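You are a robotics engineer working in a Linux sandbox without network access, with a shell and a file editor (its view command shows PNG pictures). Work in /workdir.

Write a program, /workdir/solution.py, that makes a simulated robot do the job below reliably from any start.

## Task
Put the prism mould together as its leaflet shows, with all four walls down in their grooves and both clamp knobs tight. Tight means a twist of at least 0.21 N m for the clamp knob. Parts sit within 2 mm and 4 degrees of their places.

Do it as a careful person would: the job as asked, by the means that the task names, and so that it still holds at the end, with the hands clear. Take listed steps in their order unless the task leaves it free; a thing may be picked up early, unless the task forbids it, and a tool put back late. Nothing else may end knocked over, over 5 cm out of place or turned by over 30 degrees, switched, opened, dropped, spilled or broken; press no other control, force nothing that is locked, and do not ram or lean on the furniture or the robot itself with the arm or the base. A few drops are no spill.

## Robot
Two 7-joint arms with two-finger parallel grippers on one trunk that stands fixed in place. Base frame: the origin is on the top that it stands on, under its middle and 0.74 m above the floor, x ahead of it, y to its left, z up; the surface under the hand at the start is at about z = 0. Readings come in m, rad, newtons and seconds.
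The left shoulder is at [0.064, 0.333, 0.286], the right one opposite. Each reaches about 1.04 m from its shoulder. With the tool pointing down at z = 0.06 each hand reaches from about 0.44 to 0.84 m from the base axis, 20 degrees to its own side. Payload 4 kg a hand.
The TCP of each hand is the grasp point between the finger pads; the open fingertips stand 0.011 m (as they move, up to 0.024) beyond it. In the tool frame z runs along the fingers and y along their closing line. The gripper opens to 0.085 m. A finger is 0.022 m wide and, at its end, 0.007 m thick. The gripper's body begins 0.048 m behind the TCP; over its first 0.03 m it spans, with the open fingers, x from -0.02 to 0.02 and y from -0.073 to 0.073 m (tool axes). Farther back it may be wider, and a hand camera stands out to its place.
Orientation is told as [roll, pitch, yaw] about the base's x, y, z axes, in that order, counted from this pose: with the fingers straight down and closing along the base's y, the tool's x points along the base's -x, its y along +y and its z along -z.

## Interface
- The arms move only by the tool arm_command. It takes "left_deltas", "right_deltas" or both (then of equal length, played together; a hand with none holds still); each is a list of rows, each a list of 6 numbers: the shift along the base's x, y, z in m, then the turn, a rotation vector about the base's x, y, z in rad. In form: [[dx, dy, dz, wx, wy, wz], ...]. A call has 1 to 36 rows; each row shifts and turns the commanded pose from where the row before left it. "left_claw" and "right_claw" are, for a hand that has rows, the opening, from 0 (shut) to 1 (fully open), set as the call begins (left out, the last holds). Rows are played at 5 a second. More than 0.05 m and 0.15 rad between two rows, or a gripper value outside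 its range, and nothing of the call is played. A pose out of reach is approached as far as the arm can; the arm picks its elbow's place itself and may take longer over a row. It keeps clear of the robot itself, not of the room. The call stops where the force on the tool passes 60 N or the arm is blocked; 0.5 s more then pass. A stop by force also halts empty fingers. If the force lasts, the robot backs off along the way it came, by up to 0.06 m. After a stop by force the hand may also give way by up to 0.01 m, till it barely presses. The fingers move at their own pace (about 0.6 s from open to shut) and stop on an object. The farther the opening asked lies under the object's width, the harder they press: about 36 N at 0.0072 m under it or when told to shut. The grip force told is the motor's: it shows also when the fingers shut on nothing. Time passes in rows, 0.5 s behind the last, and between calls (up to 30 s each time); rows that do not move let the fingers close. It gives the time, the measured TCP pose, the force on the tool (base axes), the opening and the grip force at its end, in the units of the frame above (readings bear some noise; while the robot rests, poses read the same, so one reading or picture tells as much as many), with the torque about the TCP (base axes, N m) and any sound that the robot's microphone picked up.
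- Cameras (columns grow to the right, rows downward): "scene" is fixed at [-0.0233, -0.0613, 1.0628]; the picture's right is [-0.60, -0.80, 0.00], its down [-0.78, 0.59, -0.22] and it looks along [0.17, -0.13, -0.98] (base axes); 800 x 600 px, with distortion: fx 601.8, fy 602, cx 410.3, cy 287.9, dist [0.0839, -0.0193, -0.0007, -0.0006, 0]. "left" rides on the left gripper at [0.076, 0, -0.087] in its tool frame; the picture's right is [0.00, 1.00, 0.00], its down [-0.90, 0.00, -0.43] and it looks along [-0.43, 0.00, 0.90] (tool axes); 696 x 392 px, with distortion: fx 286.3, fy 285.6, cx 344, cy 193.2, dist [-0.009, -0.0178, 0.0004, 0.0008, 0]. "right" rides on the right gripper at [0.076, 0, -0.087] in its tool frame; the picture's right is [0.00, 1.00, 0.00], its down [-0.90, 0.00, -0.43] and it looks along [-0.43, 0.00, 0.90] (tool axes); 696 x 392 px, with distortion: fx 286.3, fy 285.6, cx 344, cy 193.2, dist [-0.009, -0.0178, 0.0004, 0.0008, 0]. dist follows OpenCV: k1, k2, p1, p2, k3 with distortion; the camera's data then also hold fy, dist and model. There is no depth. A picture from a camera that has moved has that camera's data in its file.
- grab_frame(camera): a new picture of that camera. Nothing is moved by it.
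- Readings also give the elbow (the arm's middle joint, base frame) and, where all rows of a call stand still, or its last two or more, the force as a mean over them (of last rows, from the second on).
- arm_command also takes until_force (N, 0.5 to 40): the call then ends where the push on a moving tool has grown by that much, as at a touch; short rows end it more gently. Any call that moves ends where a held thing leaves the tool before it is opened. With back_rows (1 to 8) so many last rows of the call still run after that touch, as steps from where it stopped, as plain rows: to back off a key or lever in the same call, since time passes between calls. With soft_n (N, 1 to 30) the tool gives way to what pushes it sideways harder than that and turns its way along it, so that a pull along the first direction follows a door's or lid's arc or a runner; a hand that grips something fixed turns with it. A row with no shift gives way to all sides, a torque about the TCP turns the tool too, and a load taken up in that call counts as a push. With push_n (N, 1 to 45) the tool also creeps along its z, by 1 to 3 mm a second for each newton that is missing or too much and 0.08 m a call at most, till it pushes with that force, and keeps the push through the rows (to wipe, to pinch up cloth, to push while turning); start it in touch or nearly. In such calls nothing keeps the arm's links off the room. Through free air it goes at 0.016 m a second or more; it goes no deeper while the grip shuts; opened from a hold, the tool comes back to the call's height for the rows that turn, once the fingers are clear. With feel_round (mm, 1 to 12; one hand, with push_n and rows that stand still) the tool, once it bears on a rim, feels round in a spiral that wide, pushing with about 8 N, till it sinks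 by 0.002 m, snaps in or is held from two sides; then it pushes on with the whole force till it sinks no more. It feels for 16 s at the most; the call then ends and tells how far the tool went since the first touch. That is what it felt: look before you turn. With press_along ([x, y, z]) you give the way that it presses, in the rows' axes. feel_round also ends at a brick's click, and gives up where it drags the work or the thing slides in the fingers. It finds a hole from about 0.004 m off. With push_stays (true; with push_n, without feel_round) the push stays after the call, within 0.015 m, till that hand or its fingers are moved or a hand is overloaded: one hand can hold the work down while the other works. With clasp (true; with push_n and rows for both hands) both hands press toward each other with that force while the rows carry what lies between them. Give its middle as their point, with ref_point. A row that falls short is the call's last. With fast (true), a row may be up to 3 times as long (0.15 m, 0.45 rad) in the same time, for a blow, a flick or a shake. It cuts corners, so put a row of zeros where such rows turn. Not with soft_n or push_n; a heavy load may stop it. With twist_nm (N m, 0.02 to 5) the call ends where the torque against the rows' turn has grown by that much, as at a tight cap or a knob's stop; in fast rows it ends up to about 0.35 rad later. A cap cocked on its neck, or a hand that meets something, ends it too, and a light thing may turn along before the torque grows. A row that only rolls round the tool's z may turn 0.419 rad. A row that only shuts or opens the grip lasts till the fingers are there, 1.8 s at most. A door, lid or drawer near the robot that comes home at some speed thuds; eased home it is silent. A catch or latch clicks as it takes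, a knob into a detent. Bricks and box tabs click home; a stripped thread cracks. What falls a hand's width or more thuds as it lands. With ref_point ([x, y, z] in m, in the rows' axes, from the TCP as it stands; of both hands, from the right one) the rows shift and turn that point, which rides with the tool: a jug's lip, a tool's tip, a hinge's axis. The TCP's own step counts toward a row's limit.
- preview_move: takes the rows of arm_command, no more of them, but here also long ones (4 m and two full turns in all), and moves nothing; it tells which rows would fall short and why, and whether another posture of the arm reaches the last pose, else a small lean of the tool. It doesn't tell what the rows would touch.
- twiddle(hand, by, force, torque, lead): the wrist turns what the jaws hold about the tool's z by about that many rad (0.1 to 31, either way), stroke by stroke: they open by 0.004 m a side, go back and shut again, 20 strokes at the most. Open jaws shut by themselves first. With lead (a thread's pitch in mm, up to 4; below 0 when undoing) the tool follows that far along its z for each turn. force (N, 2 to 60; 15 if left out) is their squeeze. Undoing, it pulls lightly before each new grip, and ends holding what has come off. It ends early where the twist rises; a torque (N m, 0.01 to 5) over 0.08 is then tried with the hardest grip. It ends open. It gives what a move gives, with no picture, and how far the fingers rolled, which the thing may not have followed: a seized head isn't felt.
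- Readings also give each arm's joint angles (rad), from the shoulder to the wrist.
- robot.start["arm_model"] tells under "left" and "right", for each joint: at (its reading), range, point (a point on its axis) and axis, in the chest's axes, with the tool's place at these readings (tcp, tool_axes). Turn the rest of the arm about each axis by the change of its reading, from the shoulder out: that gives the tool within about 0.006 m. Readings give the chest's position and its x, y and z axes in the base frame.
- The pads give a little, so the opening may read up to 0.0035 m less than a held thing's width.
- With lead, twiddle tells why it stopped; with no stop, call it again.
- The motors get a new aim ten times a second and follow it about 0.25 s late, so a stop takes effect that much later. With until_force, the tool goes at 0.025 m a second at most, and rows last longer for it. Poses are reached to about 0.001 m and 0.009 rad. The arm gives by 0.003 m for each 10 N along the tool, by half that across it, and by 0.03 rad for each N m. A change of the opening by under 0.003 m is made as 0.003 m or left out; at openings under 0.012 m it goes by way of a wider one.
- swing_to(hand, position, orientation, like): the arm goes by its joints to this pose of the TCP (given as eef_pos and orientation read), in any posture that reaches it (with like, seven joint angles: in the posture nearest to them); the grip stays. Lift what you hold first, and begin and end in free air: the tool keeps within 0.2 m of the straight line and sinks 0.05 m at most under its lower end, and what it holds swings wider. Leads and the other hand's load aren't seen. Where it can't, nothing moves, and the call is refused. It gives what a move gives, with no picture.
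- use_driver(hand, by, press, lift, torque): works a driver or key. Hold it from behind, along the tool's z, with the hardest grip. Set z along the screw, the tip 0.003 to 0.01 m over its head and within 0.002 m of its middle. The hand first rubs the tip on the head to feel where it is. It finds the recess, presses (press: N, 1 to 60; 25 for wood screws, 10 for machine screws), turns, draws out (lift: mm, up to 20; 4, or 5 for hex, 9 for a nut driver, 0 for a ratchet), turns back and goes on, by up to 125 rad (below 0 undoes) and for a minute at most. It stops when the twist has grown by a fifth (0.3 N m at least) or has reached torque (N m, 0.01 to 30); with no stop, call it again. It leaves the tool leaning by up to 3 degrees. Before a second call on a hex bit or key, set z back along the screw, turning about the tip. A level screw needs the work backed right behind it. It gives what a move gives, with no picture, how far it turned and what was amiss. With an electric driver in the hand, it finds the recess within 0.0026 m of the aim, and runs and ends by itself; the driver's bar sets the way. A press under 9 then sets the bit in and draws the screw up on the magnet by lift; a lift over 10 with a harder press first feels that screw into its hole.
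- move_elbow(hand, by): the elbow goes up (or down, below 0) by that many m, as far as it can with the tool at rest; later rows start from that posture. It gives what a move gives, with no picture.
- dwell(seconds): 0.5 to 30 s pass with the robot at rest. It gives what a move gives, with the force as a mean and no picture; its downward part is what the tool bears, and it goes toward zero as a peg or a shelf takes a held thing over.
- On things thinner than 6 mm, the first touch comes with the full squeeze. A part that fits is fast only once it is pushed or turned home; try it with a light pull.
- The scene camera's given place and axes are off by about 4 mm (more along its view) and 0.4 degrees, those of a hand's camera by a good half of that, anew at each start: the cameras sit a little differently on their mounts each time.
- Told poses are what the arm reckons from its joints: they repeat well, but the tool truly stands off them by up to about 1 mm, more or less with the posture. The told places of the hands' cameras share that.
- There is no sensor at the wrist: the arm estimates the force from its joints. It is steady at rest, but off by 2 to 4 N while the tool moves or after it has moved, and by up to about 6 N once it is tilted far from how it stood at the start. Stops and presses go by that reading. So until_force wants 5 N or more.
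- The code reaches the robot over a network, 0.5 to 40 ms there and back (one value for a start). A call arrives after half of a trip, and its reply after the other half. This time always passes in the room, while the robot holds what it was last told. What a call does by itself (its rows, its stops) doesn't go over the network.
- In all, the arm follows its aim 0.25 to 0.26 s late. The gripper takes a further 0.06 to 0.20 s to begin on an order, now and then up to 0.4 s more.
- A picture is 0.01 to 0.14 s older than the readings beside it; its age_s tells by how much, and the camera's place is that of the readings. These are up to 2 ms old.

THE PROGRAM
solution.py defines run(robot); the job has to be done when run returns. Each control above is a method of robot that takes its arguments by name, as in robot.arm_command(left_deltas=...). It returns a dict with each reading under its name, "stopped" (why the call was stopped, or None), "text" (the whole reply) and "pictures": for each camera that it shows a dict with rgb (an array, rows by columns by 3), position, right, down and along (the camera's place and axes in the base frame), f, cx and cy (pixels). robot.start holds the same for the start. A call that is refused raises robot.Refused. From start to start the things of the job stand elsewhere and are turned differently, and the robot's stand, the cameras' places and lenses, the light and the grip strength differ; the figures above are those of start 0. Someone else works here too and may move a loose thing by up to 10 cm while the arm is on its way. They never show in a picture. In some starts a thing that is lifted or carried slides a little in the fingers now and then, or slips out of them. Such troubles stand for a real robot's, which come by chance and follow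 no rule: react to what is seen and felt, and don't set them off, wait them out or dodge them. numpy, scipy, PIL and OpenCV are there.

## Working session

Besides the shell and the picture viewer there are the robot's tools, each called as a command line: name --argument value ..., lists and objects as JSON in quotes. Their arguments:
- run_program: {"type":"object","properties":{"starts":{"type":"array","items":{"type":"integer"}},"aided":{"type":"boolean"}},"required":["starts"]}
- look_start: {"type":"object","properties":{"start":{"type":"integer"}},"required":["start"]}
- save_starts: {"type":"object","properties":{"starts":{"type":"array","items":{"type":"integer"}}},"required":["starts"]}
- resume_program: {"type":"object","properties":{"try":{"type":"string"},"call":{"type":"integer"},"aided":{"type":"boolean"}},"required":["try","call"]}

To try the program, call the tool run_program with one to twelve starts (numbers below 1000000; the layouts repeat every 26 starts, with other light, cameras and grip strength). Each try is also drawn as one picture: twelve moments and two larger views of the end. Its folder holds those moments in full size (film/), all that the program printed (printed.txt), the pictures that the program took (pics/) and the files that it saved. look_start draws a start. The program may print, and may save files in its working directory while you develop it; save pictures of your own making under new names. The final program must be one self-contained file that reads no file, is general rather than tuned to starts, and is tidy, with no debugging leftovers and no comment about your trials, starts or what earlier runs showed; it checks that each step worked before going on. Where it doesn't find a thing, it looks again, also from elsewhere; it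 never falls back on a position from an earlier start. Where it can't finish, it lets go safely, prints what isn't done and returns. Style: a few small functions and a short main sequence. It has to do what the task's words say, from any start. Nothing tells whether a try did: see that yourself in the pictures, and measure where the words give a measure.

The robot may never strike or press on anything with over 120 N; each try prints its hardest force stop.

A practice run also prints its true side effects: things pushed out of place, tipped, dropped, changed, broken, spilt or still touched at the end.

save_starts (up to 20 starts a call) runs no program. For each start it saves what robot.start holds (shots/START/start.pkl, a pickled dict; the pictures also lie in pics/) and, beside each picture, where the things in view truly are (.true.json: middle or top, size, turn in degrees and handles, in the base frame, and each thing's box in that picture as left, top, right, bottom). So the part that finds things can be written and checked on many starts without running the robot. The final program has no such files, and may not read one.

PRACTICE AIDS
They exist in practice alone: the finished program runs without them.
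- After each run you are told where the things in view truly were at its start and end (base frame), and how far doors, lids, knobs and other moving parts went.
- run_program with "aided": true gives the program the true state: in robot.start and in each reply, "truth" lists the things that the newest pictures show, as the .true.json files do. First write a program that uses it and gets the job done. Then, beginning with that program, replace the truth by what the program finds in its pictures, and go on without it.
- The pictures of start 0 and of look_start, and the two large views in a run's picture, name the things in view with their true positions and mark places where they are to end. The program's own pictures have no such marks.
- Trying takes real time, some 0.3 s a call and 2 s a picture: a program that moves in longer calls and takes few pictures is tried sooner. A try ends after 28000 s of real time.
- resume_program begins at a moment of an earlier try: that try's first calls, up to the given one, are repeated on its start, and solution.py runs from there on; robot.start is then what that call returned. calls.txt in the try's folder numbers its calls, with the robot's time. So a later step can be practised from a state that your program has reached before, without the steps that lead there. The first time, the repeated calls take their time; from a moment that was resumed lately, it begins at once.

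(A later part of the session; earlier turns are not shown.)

View /workdir/dev/m1.png

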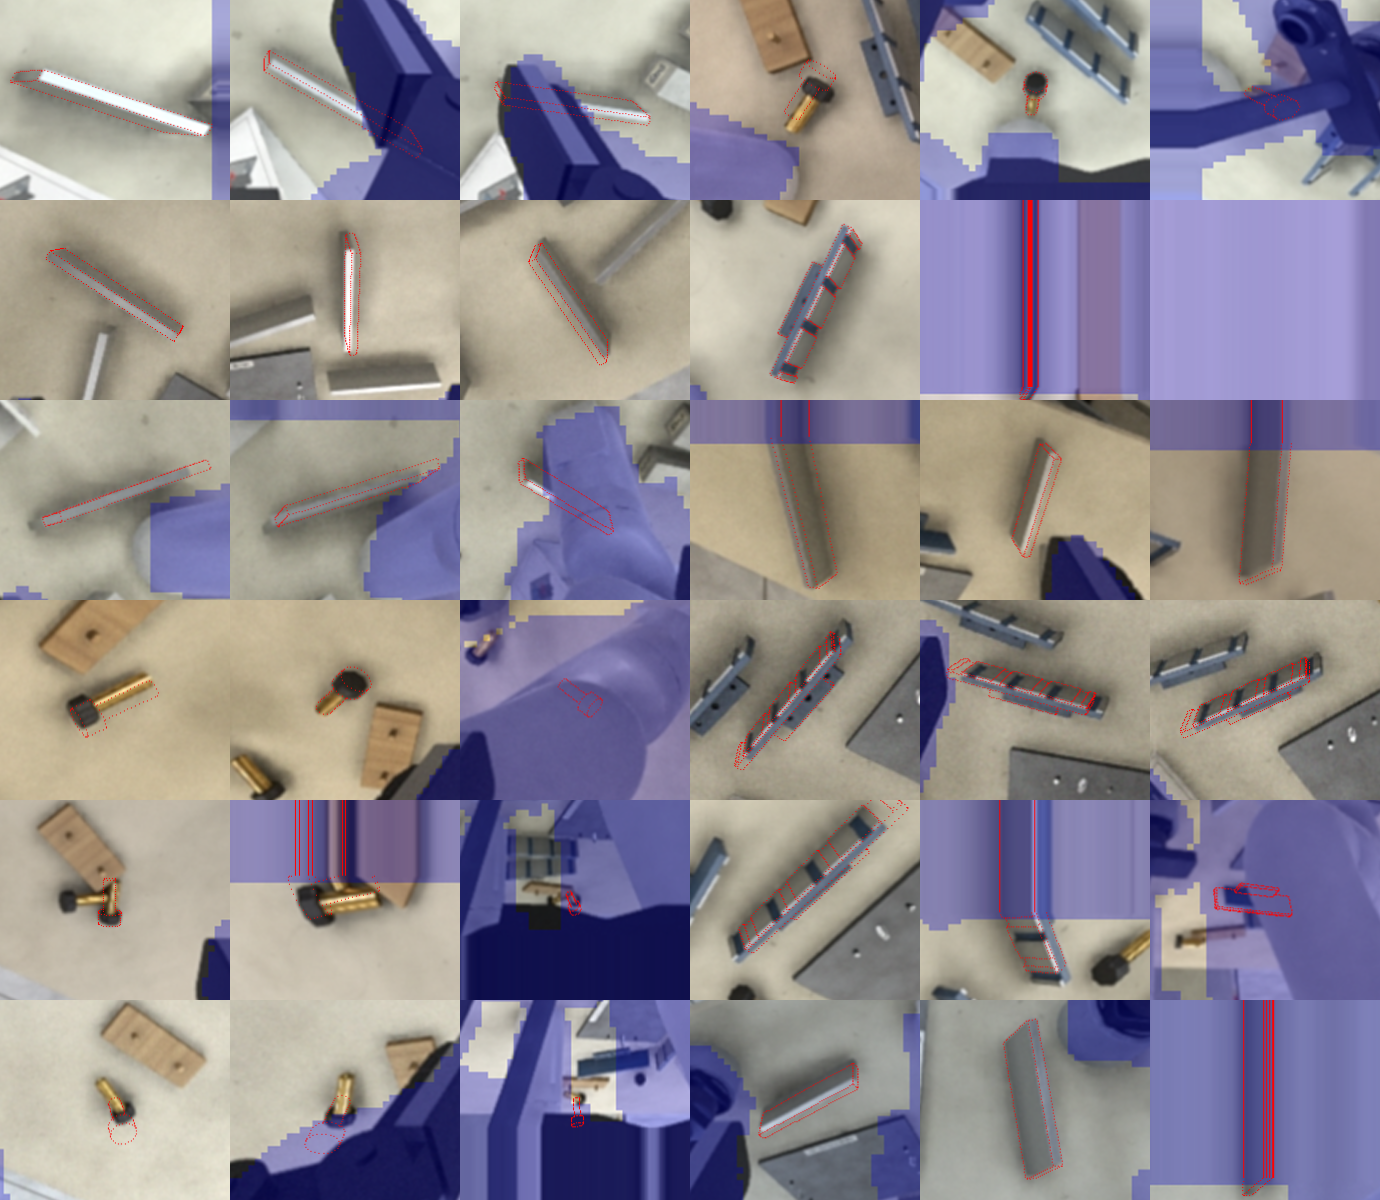

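```bash
cd /workdir && ls -la . src dev && cat src/a_head.py src/b_kin.py src/c_space.py
```

```text
.:
total 60
drwxr-xr-x  8 agent agent  4096 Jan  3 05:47 .
drwxr-xr-x 22 root  root   4096 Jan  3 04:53 ..
drwxr-xr-x  2 agent agent  4096 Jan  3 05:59 dev
drwxr-xr-x  2 agent agent  4096 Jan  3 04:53 pics
drwxr-xr-x 39 agent agent  4096 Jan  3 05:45 runs
drwxr-xr-x 32 agent agent  4096 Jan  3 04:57 shots
-rw-r--r--  1 agent agent 18040 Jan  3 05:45 solution.py
drwxr-xr-x  2 agent agent  4096 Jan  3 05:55 src
drwxr-xr-x  3 agent agent  4096 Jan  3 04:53 start0

dev:
total 13848
drwxr-xr-x 2 agent agent    4096 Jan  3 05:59 .
drwxr-xr-x 8 agent agent    4096 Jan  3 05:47 ..
-rw-r--r-- 1 agent agent    1595 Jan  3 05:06 cal4.pkl
-rw-r--r-- 1 agent agent    1645 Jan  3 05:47 data.py
-rw-r--r-- 1 agent agent 1745947 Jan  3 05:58 det0.pkl
-rw-r--r-- 1 agent agent 1611391 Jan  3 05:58 det1.pkl
-rw-r--r-- 1 agent agent    1167 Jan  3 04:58 e1.py
-rw-r--r-- 1 agent agent    2882 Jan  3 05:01 e2.py
-rw-r--r-- 1 agent agent    1838 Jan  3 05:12 e3.py
-rw-r--r-- 1 agent agent    1151 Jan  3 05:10 e4.py
-rw-r--r-- 1 agent agent    2626 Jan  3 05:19 e5.py
-rw-r--r-- 1 agent agent    3006 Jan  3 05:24 e6.py
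-rw-r--r-- 1 agent agent     361 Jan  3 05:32 e7.py
-rw-r--r-- 1 agent agent    2548 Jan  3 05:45 e8.py
-rw-r--r-- 1 agent agent    2967 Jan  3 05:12 hack.py
-rw-r--r-- 1 agent agent    1255 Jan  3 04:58 lib0.py
-rw-r--r-- 1 agent agent 1864771 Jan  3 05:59 m1.png
-rw-r--r-- 1 agent agent 3509438 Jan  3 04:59 m2.png
-rw-r--r-- 1 agent agent 3090584 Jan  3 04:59 m3.png
-rw-r--r-- 1 agent agent 2148115 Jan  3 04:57 m4.png
-rw-r--r-- 1 agent agent    3470 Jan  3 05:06 meas.py
-rw-r--r-- 1 agent agent    3363 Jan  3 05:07 meas_in.py
-rw-r--r-- 1 agent agent     311 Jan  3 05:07 mkhack.sh
-rw-r--r-- 1 agent agent     612 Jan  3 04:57 mont.py
-rw-r--r-- 1 agent agent     358 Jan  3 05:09 show.py
-rw-r--r-- 1 agent agent    1126 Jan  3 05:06 t1.py
-rw-r--r-- 1 agent agent    1407 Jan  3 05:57 t10.py
-rw-r--r-- 1 agent agent     490 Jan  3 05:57 t11.py
-rw-r--r-- 1 agent agent     831 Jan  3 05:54 t12.py
-rw-r--r-- 1 agent agent    1131 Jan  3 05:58 t13.py
-rw-r--r-- 1 agent agent    1069 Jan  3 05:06 t2.py
-rw-r--r-- 1 agent agent    1742 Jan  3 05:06 t3.py
-rw-r--r-- 1 agent agent    1045 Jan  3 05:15 t4.py
-rw-r--r-- 1 agent agent     844 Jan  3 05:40 t5.py
-rw-r--r-- 1 agent agent     265 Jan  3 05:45 t6.py
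-rw-r--r-- 1 agent agent    1955 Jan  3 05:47 t7.py
-rw-r--r-- 1 agent agent     527 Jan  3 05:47 t8.py
-rw-r--r-- 1 agent agent     398 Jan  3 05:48 t9.py
-rw-r--r-- 1 agent agent   55751 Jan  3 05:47 truth.pkl
-rw-r--r-- 1 agent agent    1440 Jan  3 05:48 vw.py
-rw-r--r-- 1 agent agent    1761 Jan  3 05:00 vz.py

src:
total 72
drwxr-xr-x 2 agent agent  4096 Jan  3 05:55 .
drwxr-xr-x 8 agent agent  4096 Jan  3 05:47 ..
-rw-r--r-- 1 agent agent  1719 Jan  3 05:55 a_head.py
-rw-r--r-- 1 agent agent  4209 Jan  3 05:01 b_kin.py
-rw-r--r-- 1 agent agent  5213 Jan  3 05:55 c_space.py
-rw-r--r-- 1 agent agent  8203 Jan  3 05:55 d_shapes.py
-rw-r--r-- 1 agent agent 12767 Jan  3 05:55 e_vision.py
-rw-r--r-- 1 agent agent  4691 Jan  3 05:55 f_arm.py
-rw-r--r-- 1 agent agent  7797 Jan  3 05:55 g_cell.py
"""Assemble the prism mould: both end plates, the four walls, then the two clamp knobs."""
import contextlib
import functools
import itertools

import cv2
import numpy as np
from scipy.sparse.csgraph import dijkstra
from scipy.spatial.distance import cdist
from scipy.spatial.transform import Rotation

HANDS = ("left", "right")
X, Y, Z = np.eye(3)
DOWN = np.diag([-1.0, 1.0, -1.0])
OPEN, JAW_PLAY = 0.085, 0.02
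RANDOM = np.random.default_rng(0)


# ---------------------------------------------------------------- rigid motions

def pose(shift=(0, 0, 0), turn=(0, 0, 0)):
    """A 4 x 4 pose from a shift and a rotation vector or matrix."""
    result = np.eye(4)
    result[:3, :3] = turn if np.ndim(turn) == 2 else cv2.Rodrigues(np.array(turn, float))[0]
    result[:3, 3] = shift
    return result


def inverse(frame):
    return pose(-frame[:3, :3].T @ frame[:3, 3], frame[:3, :3].T)


def apply(frames, points):
    """The points (n x 3) carried by one pose or by each of many."""
    return points @ frames[..., :3, :3].mT + frames[..., None, :3, 3]


def difference(start, end):
    """The shift and the rotation vector, in base axes, that lead from one pose to another."""
    turn = Rotation.from_matrix(end[..., :3, :3] @ np.swapaxes(start[..., :3, :3], -1, -2))
    return np.concatenate([end[..., :3, 3] - start[..., :3, 3], turn.as_rotvec()], -1)


def moved(frame, shift, turn=(0, 0, 0)):
    """The pose shifted, and turned about its own origin, in base axes."""
    return pose(frame[:3, 3] + shift, pose(turn=turn)[:3, :3] @ frame[:3, :3])


def norm(vectors):
    return np.sqrt(np.einsum("...i,...i", vectors, vectors))


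def unit(vectors):
    return vectors / (norm(vectors)[..., None] + 1e-12)


# ---------------------------------------------------------------- kinematics

class Chain:
    """Kinematics of one arm, for many postures at a time."""

    def __init__(self, model, chest):
        points = np.array(model["point"] + [model["tcp"]]) + chest
        axes, tool = unit(np.array(model["axis"])), np.array(model["tool_axes"]).T
        for i, angle in enumerate(model["at"]):
            back = pose(turn=-angle * axes[i])[:3, :3]
            points[i + 1:] = (points[i + 1:] - points[i]) @ back.T + points[i]
            axes[i + 1:], tool = axes[i + 1:] @ back.T, back @ tool
        self.points, self.axes, self.tool = points, axes.round(), tool.round()
        self.low, self.high = np.array(model["range"]).T

    def forward(self, postures):
        """Joint places (with the TCP last), joint axes and tool poses."""
        postures = np.atleast_2d(postures)
        turn = np.tile(np.eye(3), (len(postures), 1, 1))
        places, axes = [np.tile(self.points[0], (len(postures), 1))], []
        for axis, link, angle in zip(self.axes, np.diff(self.points, axis=0), postures.T[..., None, None]):
            cross = np.cross(np.eye(3), axis)
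            turn = turn @ (np.eye(3) + np.sin(angle) * cross + (1 - np.cos(angle)) * (cross @ cross))
            axes.append(turn @ axis)
            places.append(places[-1] + turn @ link)
        tools = np.tile(np.eye(4), (len(postures), 1, 1))
        tools[:, :3, :3], tools[:, :3, 3] = turn @ self.tool, places[-1]
        return np.stack(places, 1), np.stack(axes, 1), tools

    def margin(self, postures):
        """How far each posture is from a joint's end or a stretched elbow."""
        room = np.minimum(postures - self.low, self.high - postures)
        return np.minimum(room.min(-1), 0.4 * postures[..., 3] - 0.06)

    def follow(self, postures, tools, rounds=5):
        """The nearest postures that give these tool poses, and whether they do."""
        for _ in range(rounds):
            places, axes, now = self.forward(postures)
            error = difference(now, tools)
            rates = np.concatenate([np.cross(axes, places[:, 7:] - places[:, :7]), axes], 2)
            step = rates @ np.linalg.solve(rates.mT @ rates + 2e-5 * np.eye(6), error[..., None])
            postures = np.clip(postures + np.clip(step[..., 0], -0.4, 0.4), self.low, self.high)
        return postures, np.abs(error).max(1) < 5e-4

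    def solve(self, tools, swivels=np.linspace(-1.6, 1.6, 9)):
        """All postures for these tool poses over the elbow's swivel, with the index of their pose."""
        tools = np.reshape(tools, (-1, 4, 4))
        upper, fore, hand = np.diff(self.points[[1, 3, 5, 7], 2])
        span = tools[:, :3, 3] - hand * tools[:, :3, 2] - [*self.points[0, :2], self.points[1, 2]]
        bend = np.arccos(np.clip((norm(span) ** 2 - upper ** 2 - fore ** 2) / (2 * upper * fore), -1, 1))
        index = np.repeat(np.flatnonzero((bend > 0.1) & (bend < self.high[3] + 0.02)), len(swivels))
        if not len(index):
            return np.zeros((0, 7)), index
        way, bend = unit(span[index]), bend[index]
        lean = np.arccos(way[:, 2]) - np.arctan2(fore * np.sin(bend), upper + fore * np.cos(bend))
        shoulder = (Rotation.from_rotvec(way * (np.resize(swivels, len(index))[:, None] + 1e-3))
                    * Rotation.from_euler("ZY", np.c_[np.arctan2(way[:, 1], way[:, 0]), lean]))
        elbow = shoulder * Rotation.from_rotvec(bend[:, None] * Y)
        wrist = elbow.inv() * Rotation.from_matrix(tools[index, :3, :3] @ self.tool.T)
        first, last = ([angles, angles * [1, -1, 1] + [np.pi, 0, np.pi]]
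                       for angles in (shoulder.as_euler("ZYZ"), wrist.as_euler("ZYZ")))
        postures = np.concatenate([np.c_[a, bend, b] for a in first for b in last]) * self.axes.sum(1)
        postures, index = (postures + np.pi) % (2 * np.pi) - np.pi, np.tile(index, 4)
        near = self.margin(postures) > -0.03
        if not near.any():
            return postures[near], index[near]
        postures, exact = self.follow(postures[near], tools[index[near]], 4)
        good = exact & (self.margin(postures) > 0.015)
        return postures[good], index[near][good]



# ---------------------------------------------------------------- free space

def box(frame, low, high, radius=0.0):
    """A solid: a box grown by a radius, as rows of [axes, offset, half size, radius]."""
    low, high = np.array(low, float), np.array(high, float)
    return np.c_[inverse(frame @ pose((low + high) / 2))[:3], (high - low) / 2, [radius] * 3]


def rod(start, end, radius):
    span = np.subtract(end, start) + 1e-6
    return box(pose(start, unit(unit(span) + Z) * np.pi), 0 * Z, norm(span) * Z, radius)


def gaps(points, radii, solids, floor=-1.0):
    """The least gap between each set of balls and the solids or a level floor."""
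    solids, gap = np.array(solids, np.float32), points[..., 2] - floor
    flat = points.reshape(-1, 3).astype(np.float32).T
    for solid in solids:
        outside = np.maximum(np.abs(solid[:, :3] @ flat + solid[:, 3:4]) - solid[:, 4:5], 0)
        gap = np.minimum(gap, (norm(outside.T) - solid[0, 5]).reshape(gap.shape))
    return (gap - radii).min(-1)


def screened(eyes, points, solids):
    """Whether a solid stands between the eye and each point."""
    eyes, points = np.broadcast_arrays(eyes, points)
    shape, hit = points.shape[:-1], np.zeros(points.size // 3, bool)
    sight, points = (np.ascontiguousarray(part.reshape(-1, 3).T, np.float32) for part in (eyes - points, points))
    for solid in np.array(solids, np.float32):
        rate = 1 / (solid[:, :3] @ sight + 1e-12)
        middle, half = -rate * (solid[:, :3] @ points + solid[:, 3:4]), np.abs(rate) * (solid[:, 4:5] + solid[:, 5:] - 1e-4)
        hit |= np.maximum((middle - half).max(0), 0) < np.minimum((middle + half).min(0), 1)
    return hit.reshape(shape)


MAST = [rod((0, 0, -0.05), (0, 0, 0.03), 0.054), rod((0, 0, 0.03), (0, 0, 0.085), 0.04),
        box(pose(), (-0.08, -0.028, 0.088), (0.073, 0.028, 0.122)),
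        box(pose(), (-0.105, -0.025, 0.099), (-0.055, 0.025, 0.111), 0.012),
        rod((0, 0, 0.11), (-0.165, 0, 0.8), 0.022), rod((-0.15, -0.05, 0.87), (-0.15, 0.05, 0.87), 0.1)]


JOINT_REACH = np.array([0.8, 0.8, 0.5, 0.5, 0.3, 0.3, 0.1])


def fingertip(opening):
    """How far the fingertips stand beyond the TCP."""
    return 0.024 - 0.013 * (max(opening, 0) / OPEN) ** 2.4


def hand_balls(opening):
    """Balls (x, y, z, radius) in the tool frame that cover the fingers, the gripper and its camera."""
    tip, jaw = fingertip(opening), opening / 2
    side = [(x, jaw + 0.0035, tip - back, 0.004) for x in (-0.0075, 0, 0.0075) for back in (0.0035, 0.011, 0.019)]
    side += [(0, jaw + 0.006, tip - 0.031, 0.011), (0, jaw + 0.013, tip - 0.047, 0.016),
             (0, jaw + 0.017, tip - 0.06, 0.017), (0, jaw / 2 + 0.035, -0.056, 0.019), (0, 0.054, -0.077, 0.021),
             (0, jaw / 2 + 0.012, -0.058, 0.02), (0.083, 0.012, -0.103, 0.028), (0.055, 0.024, -0.155, 0.028)]
    middle = [(0, 0, -0.09, 0.042), (0, 0, -0.12, 0.046), (0, 0, -0.155, 0.046), (0, 0, -0.19, 0.044),
              (0, 0, -0.23, 0.044), (0, 0, -0.27, 0.054), (-0.042, 0, -0.098, 0.025), (0.05, 0, -0.12, 0.026)]
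    return np.vstack([side, np.multiply(side, [1, -1, 1, 1]), middle])


def link_balls(chain, postures):
    """Centres and radii of balls along the upper arm and the forearm."""
    shoulder, elbow, wrist = np.moveaxis(chain.forward(postures)[0][:, [1, 3, 5]], 1, 0)
    centres = np.concatenate([np.linspace(shoulder, elbow, 8, axis=1)[:, 3:], np.linspace(elbow, wrist, 7, axis=1)[:, 1:]], 1)
    return centres, np.array([0.056, 0.056, 0.06, 0.068, 0.075, 0.066, 0.056, 0.05, 0.048, 0.054, 0.06])


def route(chain, start, goal, clearance):
    """Postures that lead from start to goal in short free swings (a lazy random road map), or None."""
    ends = np.array([start, goal])
    at_ends = clearance(ends) - 0.002

    def free(postures):
        return clearance(postures) >= np.minimum((at_ends + 0.03 * cdist(postures, ends)).min(1), 0.02)

    def steps(a, b, size):
        return np.linspace(a, b, int(np.abs(b - a) @ JOINT_REACH / size) + 2)[1:]

    for count, spread in ((60, 0.2), (100, 0.35), (200, 0.6), (400, 1.0)):
        share = np.clip(RANDOM.uniform(-0.2, 1.2, (count, 1)) + RANDOM.normal(0, spread / 2, (count, 7)), 0, 1)
        nodes = start + share * (goal - start)
        nodes[:, 1:4] += RANDOM.uniform(0, min(2 * spread, 1), (count, 1)) * ([0, 0, 1.3] - nodes[:, 1:4])
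        nodes += RANDOM.normal([0, -0.5, 0, 0, 0, 0, 0], 1, (count, 7)) * RANDOM.uniform(0, spread, (count, 1))
        nodes = np.vstack([ends, nodes[free(nodes) & (chain.margin(nodes) > 0.05)]])
        cost = cdist(nodes, nodes, "minkowski", p=3) + 0.1
        for _ in range(count):
            before, way = dijkstra(cost, indices=1, return_predecessors=True)[1], [0]
            while before[way[-1]] >= 0:
                way.append(before[way[-1]])
            legs = list(itertools.pairwise(way))
            barred = next((leg for leg in legs if not free(steps(*nodes[list(leg)], 0.025)).all()), None)
            if legs and not barred:
                return np.vstack([steps(*nodes[list(leg)], 1.6) for leg in legs])
            if not legs:
                break
            cost[barred] = cost[barred[::-1]] = np.inf
    return None
```

```bash
cd /workdir && cat src/d_shapes.py
```

```text
# ---------------------------------------------------------------- the things on the table

# Ranges of log brightness and of log yellowness, both counted from those of the table.
MATERIALS = {"table": (-0.35, 0.3, -0.035, 0.045), "steel": (-0.6, 0.6, -0.18, -0.07), "iron": (-0.9, -0.1, -0.19, -0.08),
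             "blue": (-2, 0.5, -1, -0.19), "paper": (-0.25, 0.7, -0.14, -0.01), "mortar": (-0.25, 0.4, -0.1, -0.035),
             "print": (-1.2, 0.6, -0.17, -0.02), "wood": (-0.8, 0.2, 0.13, 0.4), "brass": (-2, 0.6, 0.14, 2), "black": (-3, -0.6, -0.2, 0.1)}


class Shape:
    """The model of a kind of thing: solids, points on its edges, coloured spots on its faces.

    Pieces are (material, low corner, high corner) in mm; round pieces are cylinders along z.
    `rests` are the poses in which the thing can lie on a level top.
    """

    def __init__(self, name, count, pieces, rests=(pose(),), rounded=False):
        self.name, self.count, self.rests, self.rounded = name, count, np.array(rests), rounded
        self.solids, edges, spots = [], [], []
        for material, *corners in pieces:
            low, high = np.array(corners) / 1000
            if rounded:
                inner = [0.707, 0.707, 1]
                self.solids += [box(pose(turn=k * np.pi / 6 * Z), low * inner, high * inner) for k in range(3)]
            else:
                self.solids.append(box(pose(), low, high))
            if material is not None:
                edge, spot = (cylinder_marks if rounded else box_marks)(low, high)
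                edges += edge
                spots += [(*place, *normal, list(MATERIALS).index(material)) for place, normal in spot if material]
        self.edges, self.spots = RANDOM.permutation(np.array(edges)), np.array(spots)
        self.body = np.array(pieces[0][1:]) / 1000
        self.middle = (self.edges[:, 0].min(0) + self.edges[:, 0].max(0)) / 2
        self.core = self.body.mean(0) + np.linspace(-0.45, 0.45, 19)[:, None] * np.ptp(self.body, axis=0) * (X - 1 * X * rounded + Z * rounded)

    def outline(self, eyes, count=None):
        """Edge points, their directions, and which of them show from each eye (in the thing's frame)."""
        points, ways, normals = np.moveaxis(self.edges[:count and count * (1 + 2 * self.rounded)], 1, 0)
        sight = eyes - points
        facing = (unit(sight * [1, 1, 0]) * normals).sum(-1)
        shown = np.where(normals[:, 2] == 0, np.abs(facing) < 0.135, (facing > 0) | (sight[..., 2] * normals[:, 2] > 0))
        return points, ways, shown & ~screened(eyes, points, self.solids)


def spaced(length, pitch):
    count = int(np.clip(length / pitch, 1, 50))
    return (np.arange(count) + 0.5) / count


def box_marks(low, high):
    """Edge points (place, direction, no normal) and face spots (place, normal) of a box."""
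    size, edges, spots = high - low, [], []
    for a, b, c in (X, Y, Z), (Y, Z, X), (Z, X, Y):
        edges += [(low + size * (t * a + i * b + j * c), a, 0 * a)
                  for t in spaced(size @ a, 0.003) for i in (0, 1) for j in (0, 1) if size @ a > 0.002]
        spots += [(low + size * (i * a + s * b + t * c), (2 * i - 1) * a)
                  for i in (0, 1) for s in spaced(size @ b, size.max() / 7) for t in spaced(size @ c, size.max() / 7)
                  if min(size @ b, size @ c) > 0.005]
    return edges, spots


def cylinder_marks(low, high):
    """The same for a cylinder along z; its side shows as an edge only where it is seen grazing."""
    edges, spots = [], []
    for k, angle in enumerate(np.arange(24) * np.pi / 12):
        out = np.array([np.cos(angle), np.sin(angle), 0])
        foot, top = high[0] * out + low[2] * Z, high[0] * out + high[2] * Z
        edges += [(foot, np.cross(Z, out), out - Z), (top, np.cross(Z, out), out + Z)] * int(high[0] > 0.01 or k % 2)
        edges += [(foot + t * (top - foot), Z, out) for t in spaced(high[2] - low[2], 0.003)]
        spots += [(foot + t * (top - foot), out) for t in (0.2, 0.5, 0.8) if k % 2]
        spots += [(top - 0.4 * high[0] * out, Z)] * (k % 4 == 0)
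    return edges, spots


class Part(Shape):
    """A shape that is handled, with the ways to hold it and the turns that leave it the same.

    A hold is (width, roll about x, place between the pads in mm, tilts about the closing line, cost).
    The first is the one to fit it with, up to a tilt of `lean`. It goes home from `depth` above its seat.
    """

    def __init__(self, *shape, holds, turns, depth, lean, rounded=False):
        super().__init__(*shape, rounded)
        self.turns, self.depth = pose(self.middle) @ np.array(turns) @ pose(-self.middle), depth
        self.outer = np.vstack([self.edges[:50, 0], list(itertools.product(*self.body.T))[:8 * (not rounded)] or np.zeros((0, 3))])
        grasps = []
        for number, (width, roll, place, tilts, cost) in enumerate(holds):
            for tilt, offset, flip in itertools.product(tilts, [0] if rounded else [0, -20, 20, -40, 40], (0, np.pi)):
                tool = (pose((place + offset * X) / 1000) @ rolled(roll) @ pose(turn=np.radians(tilt) * Y)
                        @ pose(0.013 * Z, DOWN) @ pose(turn=flip * Z))
                if gaps(apply(tool, hand_balls(width + 0.008)[:, :3]), hand_balls(0)[:, 3], self.solids) > 0:
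                    grasps.append((tool, width, cost + (offset / 18) ** 2, number == 0 and abs(tilt) <= lean and abs(offset) <= 20))
        self.grasps, self.widths, self.costs, self.fitting = (np.array(column) for column in zip(*grasps))
        self.hands = np.array([hand_balls(width + JAW_PLAY) for width in self.widths])


def rolled(degrees, height=0.0):
    return pose(height * Z, np.radians(degrees) * X)


TILTS = (0, -12, 12, -25, 25, -38, 38, -50, 50)
BASE = Shape("base", 1, [("iron", (-130, -100, 0), (130, 100, 10)), ("paper", (-45, -98, 5), (45, -86, 10.3)),
                         *((None, (x - r, y - r, 10), (x + r, y + r, top))
                           for x in (-105, 105) for y, r, top in ((0, 4, 27), (-33, 3, 20), (33, 3, 20)))])
PLATE = Part("end plate", 2, [("blue", (-88, -22, 0), (88, -14, 40)), ("blue", (-45, -14, 0), (45, 14, 6)),
                              *(("", (max(x - 19.5, -88), -25, 0), (min(x + 19.5, 88), -21.7, 39.8)) for x in range(-100, 101, 50))],
             [pose(), rolled(90, 0.025), rolled(-129.5, 0.0146), rolled(180, 0.04)],
             holds=[(0.011, 0, (0, -19.5, 25), TILTS, 0), (0.04, 90, (0, -23, 20), TILTS, 1),
                    (0.04, -90, (0, -12, 20), TILTS[:3], 1), (0.006, -90, (0, 3, 3), TILTS, 1), (0.039, 180, (0, -5.5, 3), TILTS, 1)],
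             turns=[pose()], depth=0.017, lean=38)
WALL = Part("wall", 4, [("steel", (-82.5, -5, 0), (82.5, 5, 40))], [pose(), rolled(90, 0.005)],
            holds=[(0.01, 0, (0, 0, 27), TILTS, 0), (0.04, 90, (0, -8.5, 20), [0], 1)],
            turns=[pose(turn=np.pi * axis) for axis in (0 * Z, Z, X, Y)], depth=0.04, lean=38)
KNOB = Part("clamp knob", 2, [("black", (-15.5, -15.5, 46), (15.5, 15.5, 62)), ("brass", (-8, -8, 0), (8, 8, 47))],
            [pose(), rolled(81, 0.008), rolled(180, 0.062), rolled(66, 0.008), rolled(100, 0.025)],
            holds=[(0.031, 0, (0, 0, 55), (0, 4, 8, 20, 32, 44, 56, 68, 80, 95, 110, 125, 140), 0),
                   (0.016, 0, (0, 0, 24), (60, 72, 84), 0.5)],
            turns=[pose(turn=k * np.pi / 12 * Z) for k in range(24)], depth=0.011, lean=8, rounded=True)
BLOCK = Shape("peg block", 1, [("wood", (-65, -25, 0), (65, 25, 12)), *((None, (x - 4, -4, 12), (x + 4, 4, 26)) for x in (-35, 35))])
PRISM = Shape("mortar prism", 3, [("mortar", (-80, -20, 0), (80, 20, 40))])
LEAFLET = Shape("leaflet", 1, [("print", (-210, 0, -3), (210, 297, 0)), (None, (-150, 60, -130), (150, 200, -3))], [rolled(62, 0.003)])
SHAPES = LEAFLET, BASE, PLATE, WALL, KNOB, BLOCK, PRISM


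class Thing:
    """One thing, where it was last seen."""

    def __init__(self, shape, place):
        self.shape, self.pose, self.fitted = shape, place, False

    @property
    def middle(self):
        return apply(self.pose, self.shape.middle)[0]

    @property
    def solids(self):
        return [np.c_[solid[:, :4] @ inverse(self.pose), solid[:, 4:]] for solid in self.shape.solids]
```

```bash
cd /workdir && cat src/e_vision.py
```

```text
# ---------------------------------------------------------------- pictures

BLEND = np.array([[1 / 3, 0.5], [1 / 3, 0.5], [1 / 3, -1]], np.float32)


def camera_pose(picture):
    axes = np.c_[picture["right"], picture["down"], picture["along"]]
    return pose(picture["position"], Rotation.from_matrix(axes).as_matrix())


class Lens:
    """A hand camera: its optics, how it truly sits on its mount and how it renders the table's colour."""

    def __init__(self, picture):
        self.focal, self.centre = np.array([picture["f"], picture["fy"]]), np.array([picture["cx"], picture["cy"]])
        self.size = np.array(picture["rgb"].shape[1::-1])
        matrix = np.c_[np.diag([*self.focal, 1])[:, :2], [*self.centre, 1]]
        self.maps = cv2.initUndistortRectifyMap(matrix, np.array(picture["dist"]), None, matrix, self.size.tolist(), cv2.CV_32FC1)
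        self.grid = self.rays(np.stack(np.meshgrid(*(np.arange(1.5, n, 4) for n in self.size)), -1))
        self.mount_error, self.table_colours = np.zeros(6), []

    def rays(self, pixels):
        return unit(np.concatenate([(pixels - self.centre) / self.focal, np.ones_like(pixels[..., :1])], -1))

    def pixels(self, points):
        return points[..., :2] / np.maximum(points[..., 2:], 1e-4) * self.focal + self.centre

    def read(self, image, pixels):
        """The image's values at these pixels; those outside it get the value of its rim."""
        pixels = np.clip(pixels + 0.5, 0, self.size - 1).astype(int)
        return image[pixels[..., 1], pixels[..., 0]]

    def unhidden(self, balls, hidden=False):
        """The part of the picture that these balls (in the camera's frame) leave free."""
        balls = balls[balls[:, 2] > balls[:, 3]]
        hidden = hidden | (self.grid @ balls[:, :3].T > np.sqrt(norm(balls[:, :3]) ** 2 - (balls[:, 3] + 0.002) ** 2)).any(-1)
        free = cv2.resize(np.uint8(~hidden), self.size.tolist(), interpolation=cv2.INTER_NEAREST) > 0
        return np.pad(free[5:-5, 5:-5], 5)


class View:
    """One picture, straightened, with its edges by direction and its materials."""

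    def __init__(self, picture, lens, balls, solids):
        self.lens, self.told = lens, camera_pose(picture)
        rgb = cv2.remap(picture["rgb"], *lens.maps, cv2.INTER_CUBIC).astype(np.float32)
        self.light = cv2.GaussianBlur((rgb / 128) ** 2.2, (0, 0), 0.6)
        self.colour = np.log(cv2.GaussianBlur(rgb, (0, 0), 1.0) + 8) @ BLEND
        ground = self.on_level(lens.grid, 0.02)
        self.free = lens.unhidden(balls, screened(self.told[:3, 3], ground, solids))
        ahead = self.colour[1::4, 1::4][self.free[1::4, 1::4] & (np.abs(ground - [0.35, -0.05, 0]) < [0.3, 0.45, 0.1]).all(-1)]
        if self.told[2, 3] > 0.3 and len(ahead) > 1000 or not lens.table_colours:
            ahead = ahead if len(ahead) > 1000 else self.colour[self.free]
            lens.table_colours.append(np.median(ahead[ahead[:, 1] > np.median(ahead[:, 1])], 0))
        self.edge_gaps = edge_distances(self.colour, self.free)

    @property
    def pose(self):
        return self.told @ pose(*np.split(self.lens.mount_error, 2))

    def lines(self):
        """The rays to both ends of each straight edge, either way round."""
        found = [cv2.createLineSegmentDetector(quant=1.5).detect(np.uint8(np.clip(128 + gain * (layer - np.median(layer)), 0, 255)))[0]
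                 for layer, gain in zip(cv2.split(self.colour), (130, 300))]
        ends = np.concatenate([np.zeros((0, 1, 4))] + [lines for lines in found if lines is not None]).reshape(-1, 2, 2)
        ends = ends[(norm(ends[:, 1] - ends[:, 0]) > 18) & self.lens.read(self.free, ends.mean(1))]
        return self.lens.rays(np.vstack([ends, ends[:, ::-1]]))

    def dark_patches(self):
        """The rays to the middles of black patches with brass nearby."""
        dark, brass = (np.uint8(self.is_material(self.colour, list(MATERIALS).index(name)) & self.free) for name in ("black", "brass"))
        depth = cv2.GaussianBlur(cv2.distanceTransform(dark, cv2.DIST_L2, 5), (0, 0), 1.5)
        peaks = np.argwhere((depth > 2.5) & (depth == cv2.dilate(depth, np.ones((11, 11)))))
        order = cv2.distanceTransform(1 - brass, cv2.DIST_L2, 3)[tuple(peaks.T)] / depth[tuple(peaks.T)]
        return self.lens.rays(peaks[order.argsort()[:25], ::-1])

    def on_level(self, rays, height):
        """Where these rays of the camera meet a level plane."""
        camera = self.pose
        rays = rays @ camera[:3, :3].T
        return camera[:3, 3] + rays * ((camera[2, 3] - height) / np.maximum(-rays[..., 2], 0.05))[..., None]

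    def is_material(self, colour, index):
        ranges = np.array(list(MATERIALS.values()))[index]
        colour = colour - np.median(self.lens.table_colours, 0)
        return ((colour > ranges[..., ::2]) & (colour < ranges[..., 1::2])).all(-1)


def edge_distances(colour, free):
    """For each pixel and each of eight directions, the distance to the nearest edge that runs that way."""
    slopes = np.array([cv2.Sobel(colour, cv2.CV_32F, *order) for order in ((1, 0), (0, 1))]) * np.float32([125, 175])
    shading = np.array([cv2.GaussianBlur(slope, (0, 0), 4) for slope in slopes])
    crisp = np.clip(1 - (slopes * shading).sum(0) / ((slopes ** 2).sum(0) + 1e-6), 0, 1)
    slopes *= crisp * np.exp(np.minimum(colour[..., :1] - 5, 0) * 0.6)
    edges = (cv2.Canny(*np.int16(slopes[..., [0, 1, 1]]), 9, 18, L2gradient=True) > 0) & free
    doubled = ((slopes[1] - 1j * slopes[0]) ** 2).sum(-1)
    doubled = np.arctan2(*(cv2.blur(part, (3, 3)) for part in (doubled.imag, doubled.real)))
    layers = [cv2.distanceTransform(np.uint8(~(edges & (np.cos(doubled - k * np.pi / 4) > 0.72))), cv2.DIST_L2, 3) for k in range(8)]
    return np.uint8(np.minimum(np.dstack(layers) * 4, 255))


def likeness(shape, poses, views, solids=(), slack=2.5, count=160):
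    """For each pose: how well the pictures bear out its edges and its colours, and how much of it they show."""
    hits, shown, whole, matched, tried = 0, 0, 1e-6, 0, 0
    places, normals, materials = shape.spots[:, :3], shape.spots[:, 3:6], shape.spots[:, 6].astype(int)
    groups = materials[:, None] == np.unique(materials)
    for view in views:
        lens, local = view.lens, inverse(view.pose) @ poses
        eyes = -local[:, None, :3, 3] @ local[:, :3, :3]

        def in_sight(points):
            pixels = lens.pixels(apply(local, points))
            return pixels, lens.read(view.free, pixels) & ~screened(view.pose[:3, 3], apply(poses, points), solids)

        weight = np.clip(2.2 - 2.5 * norm(eyes - shape.middle), 0.01, 1)
        points, ways, facing = shape.outline(eyes, count)
        pixels, free = in_sight(points)
        run = lens.pixels(apply(local, points + 1e-4 * ways)) - pixels
        layer = np.round(np.arctan2(run[..., 1:], run[..., :1]) * 8 / np.pi).astype(int) % 8
        gap = np.take_along_axis(lens.read(view.edge_gaps, pixels), layer, -1)[..., 0] / 4
        share = weight * (facing & free) / (facing.sum(1, keepdims=True) + 1)
        hits, shown = hits + (share * np.exp(-(gap / slack) ** 2)).sum(1), shown + share.sum(1)
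        pixels, free = in_sight(places)
        free &= (poses[:, 2, :3] @ normals.T > (-0.1 if shape.rounded else 0.4)) & ((unit(eyes - places) * normals).sum(-1) > 0.25)
        share = weight * (free & ~screened(eyes, places, shape.solids))
        matched, tried = matched + (share * view.is_material(lens.read(view.colour, pixels), materials)) @ groups, tried + share @ groups
    return hits / (shown + 0.05), ((matched + 0.5) / (tried + 1)).min(1), shown


def guesses(shape, view, rests):
    """Poses that the picture suggests: a long edge on a straight line, or a knob's head on a dark patch."""
    result = [np.zeros((0, 4, 4))]
    for rest in rests:
        if shape.rounded:
            head = apply(rest, shape.body).mean(0)
            places = np.repeat(view.on_level(view.dark_patches, head[2]), 24, 0)
            result.append(level_poses(places, np.arange(len(places)) * np.pi / 12) @ pose(-head) @ rest)
            continue
        corners = np.array(list(itertools.product(*shape.body.T)))
        for pair in itertools.permutations(corners, 2):
            first, last = apply(rest, np.array(pair))
            if np.count_nonzero(pair[0] - pair[1]) == 1 and norm(last - first) > 0.1:
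                ends = view.on_level(view.lines, np.array([first[2], last[2]]))
                run, edge = (ends[:, 1] - ends[:, 0]) @ [1, 1j, 0], (last - first) @ [1, 1j, 0]
                fits = (np.abs(run / edge) > 0.35) & (np.abs(run / edge) < 1.3)
                result.append(level_poses(ends[fits, 0], np.angle(run[fits] / edge)) @ pose(-first) @ rest)
    return np.concatenate(result)


def level_poses(places, angles):
    result = np.tile(np.eye(4), (len(places), 1, 1))
    result[:, 0, 0] = result[:, 1, 1] = np.cos(angles)
    result[:, 1, 0], result[:, 0, 1], result[:, :3, 3] = np.sin(angles), -np.sin(angles), places
    return result


def nudged(shape, frame, changes):
    """The pose shifted and turned about the thing's middle by each of these small changes."""
    changes = np.atleast_2d(changes)
    result = np.tile(frame @ pose(shape.middle), (len(changes), 1, 1))
    result[:, :3, :3] = Rotation.from_rotvec(changes[:, 3:]).as_matrix() @ frame[:3, :3]
    result[:, :3, 3] += changes[:, :3]
    return result @ pose(-shape.middle)


def merit(shape, poses, views, solids=(), slack=2.5, count=160):
    edges, colours, _ = likeness(shape, poses, views, solids, slack, count)
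    return edges * np.minimum(colours + 0.15, 1)


def edge_matches(shape, frame, view, solids, reach):
    """Edge points of the model, each with the nearest edge in the picture: its pixel, normal and weight."""
    lens, local = view.lens, inverse(view.pose) @ frame
    points, ways, shown = shape.outline(inverse(local)[:3, 3])
    points, ways = points[shown], ways[shown]
    pixels = lens.pixels(apply(local, points))
    along = unit(lens.pixels(apply(local, points + 1e-4 * ways)) - pixels)
    across, apart = along @ [[0, 1], [-1, 0]], pixels[:, None] - pixels
    beside = np.abs((apart * across).sum(-1))
    crowded = ((beside > 0.7) & (beside < 3) & (norm(apart) < 6) & (np.abs(along @ along.T) > 0.9)).any(0)
    offsets = np.arange(-reach - 1, reach + 1.1, 0.5)
    comb = pixels[:, None] + offsets[:, None] * across[:, None]
    light = sum(cv2.remap(view.light, np.float32(comb + k * along[:, None]), None, cv2.INTER_CUBIC) for k in range(-2, 3))
    light = light / (light.mean(1, keepdims=True) + 0.5) @ BLEND * [1, 1.5]
    slope = norm(light[:, 2:] - light[:, :-2])
    before, peak, after = slope[:, :-2], slope[:, 1:-1], slope[:, 2:]
    appeal = ((peak > before) & (peak >= after) & (peak > 0.035)) * np.sqrt(peak) * np.exp(-(offsets[2:-2] / reach) ** 2)
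    best = np.arange(len(points)), appeal.argmax(1)
    offset = (offsets[2:-2] + 0.25 * (before - after) / (before - 2 * peak + after - 1e-9))[best]
    good = (appeal[best] > 0) & lens.read(view.free, pixels) & ~screened(view.pose[:3, 3], apply(frame, points), solids)
    weights = np.minimum(peak[best] / 0.15, 1) * np.where(crowded, 0.2, 1)
    return points[good], (pixels + offset[:, None] * across)[good], across[good], weights[good]


def fit(shape, frame, views, spread, solids=(), reaches=(5, 3, 2, 2), lenses=()):
    """The pose that lays the model's edges on those of the pictures; also finds the mounts of these lenses."""
    spread = np.r_[spread, [0.002, 0.002, 0.002, 0.004, 0.004, 0.004] * len(lenses)] + 1e-7
    state = np.concatenate([np.zeros(6)] + [lens.mount_error for lens in lenses])

    def adopt(values):
        for lens, error in zip(lenses, values[6:].reshape(-1, 6)):
            lens.mount_error = error
        return nudged(shape, frame, values[:6])[0]

    def misses(values):
        place = adopt(values)
        return np.concatenate([((view.lens.pixels(apply(inverse(view.pose) @ place, points)) - pixels) * across).sum(1)
                               for view, (points, pixels, across, _) in zip(views, matches)])

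    for reach in reaches:
        matches = [edge_matches(shape, adopt(state), view, solids, reach) for view in views]
        miss, trust, step = misses(state), np.concatenate([match[3] for match in matches]), 0 * state
        rates = np.array([misses(state + 1e-5 * axis) - miss for axis in np.eye(len(state))]) / 1e-5
        for _ in range(8):
            weighted = rates * trust / (1 + ((miss + step @ rates) / (0.2 * reach)) ** 2)
            step = -np.linalg.solve(weighted @ rates.T + np.diag(spread ** -2), weighted @ miss + state / spread ** 2)
        state = state + step
    return adopt(state)
```

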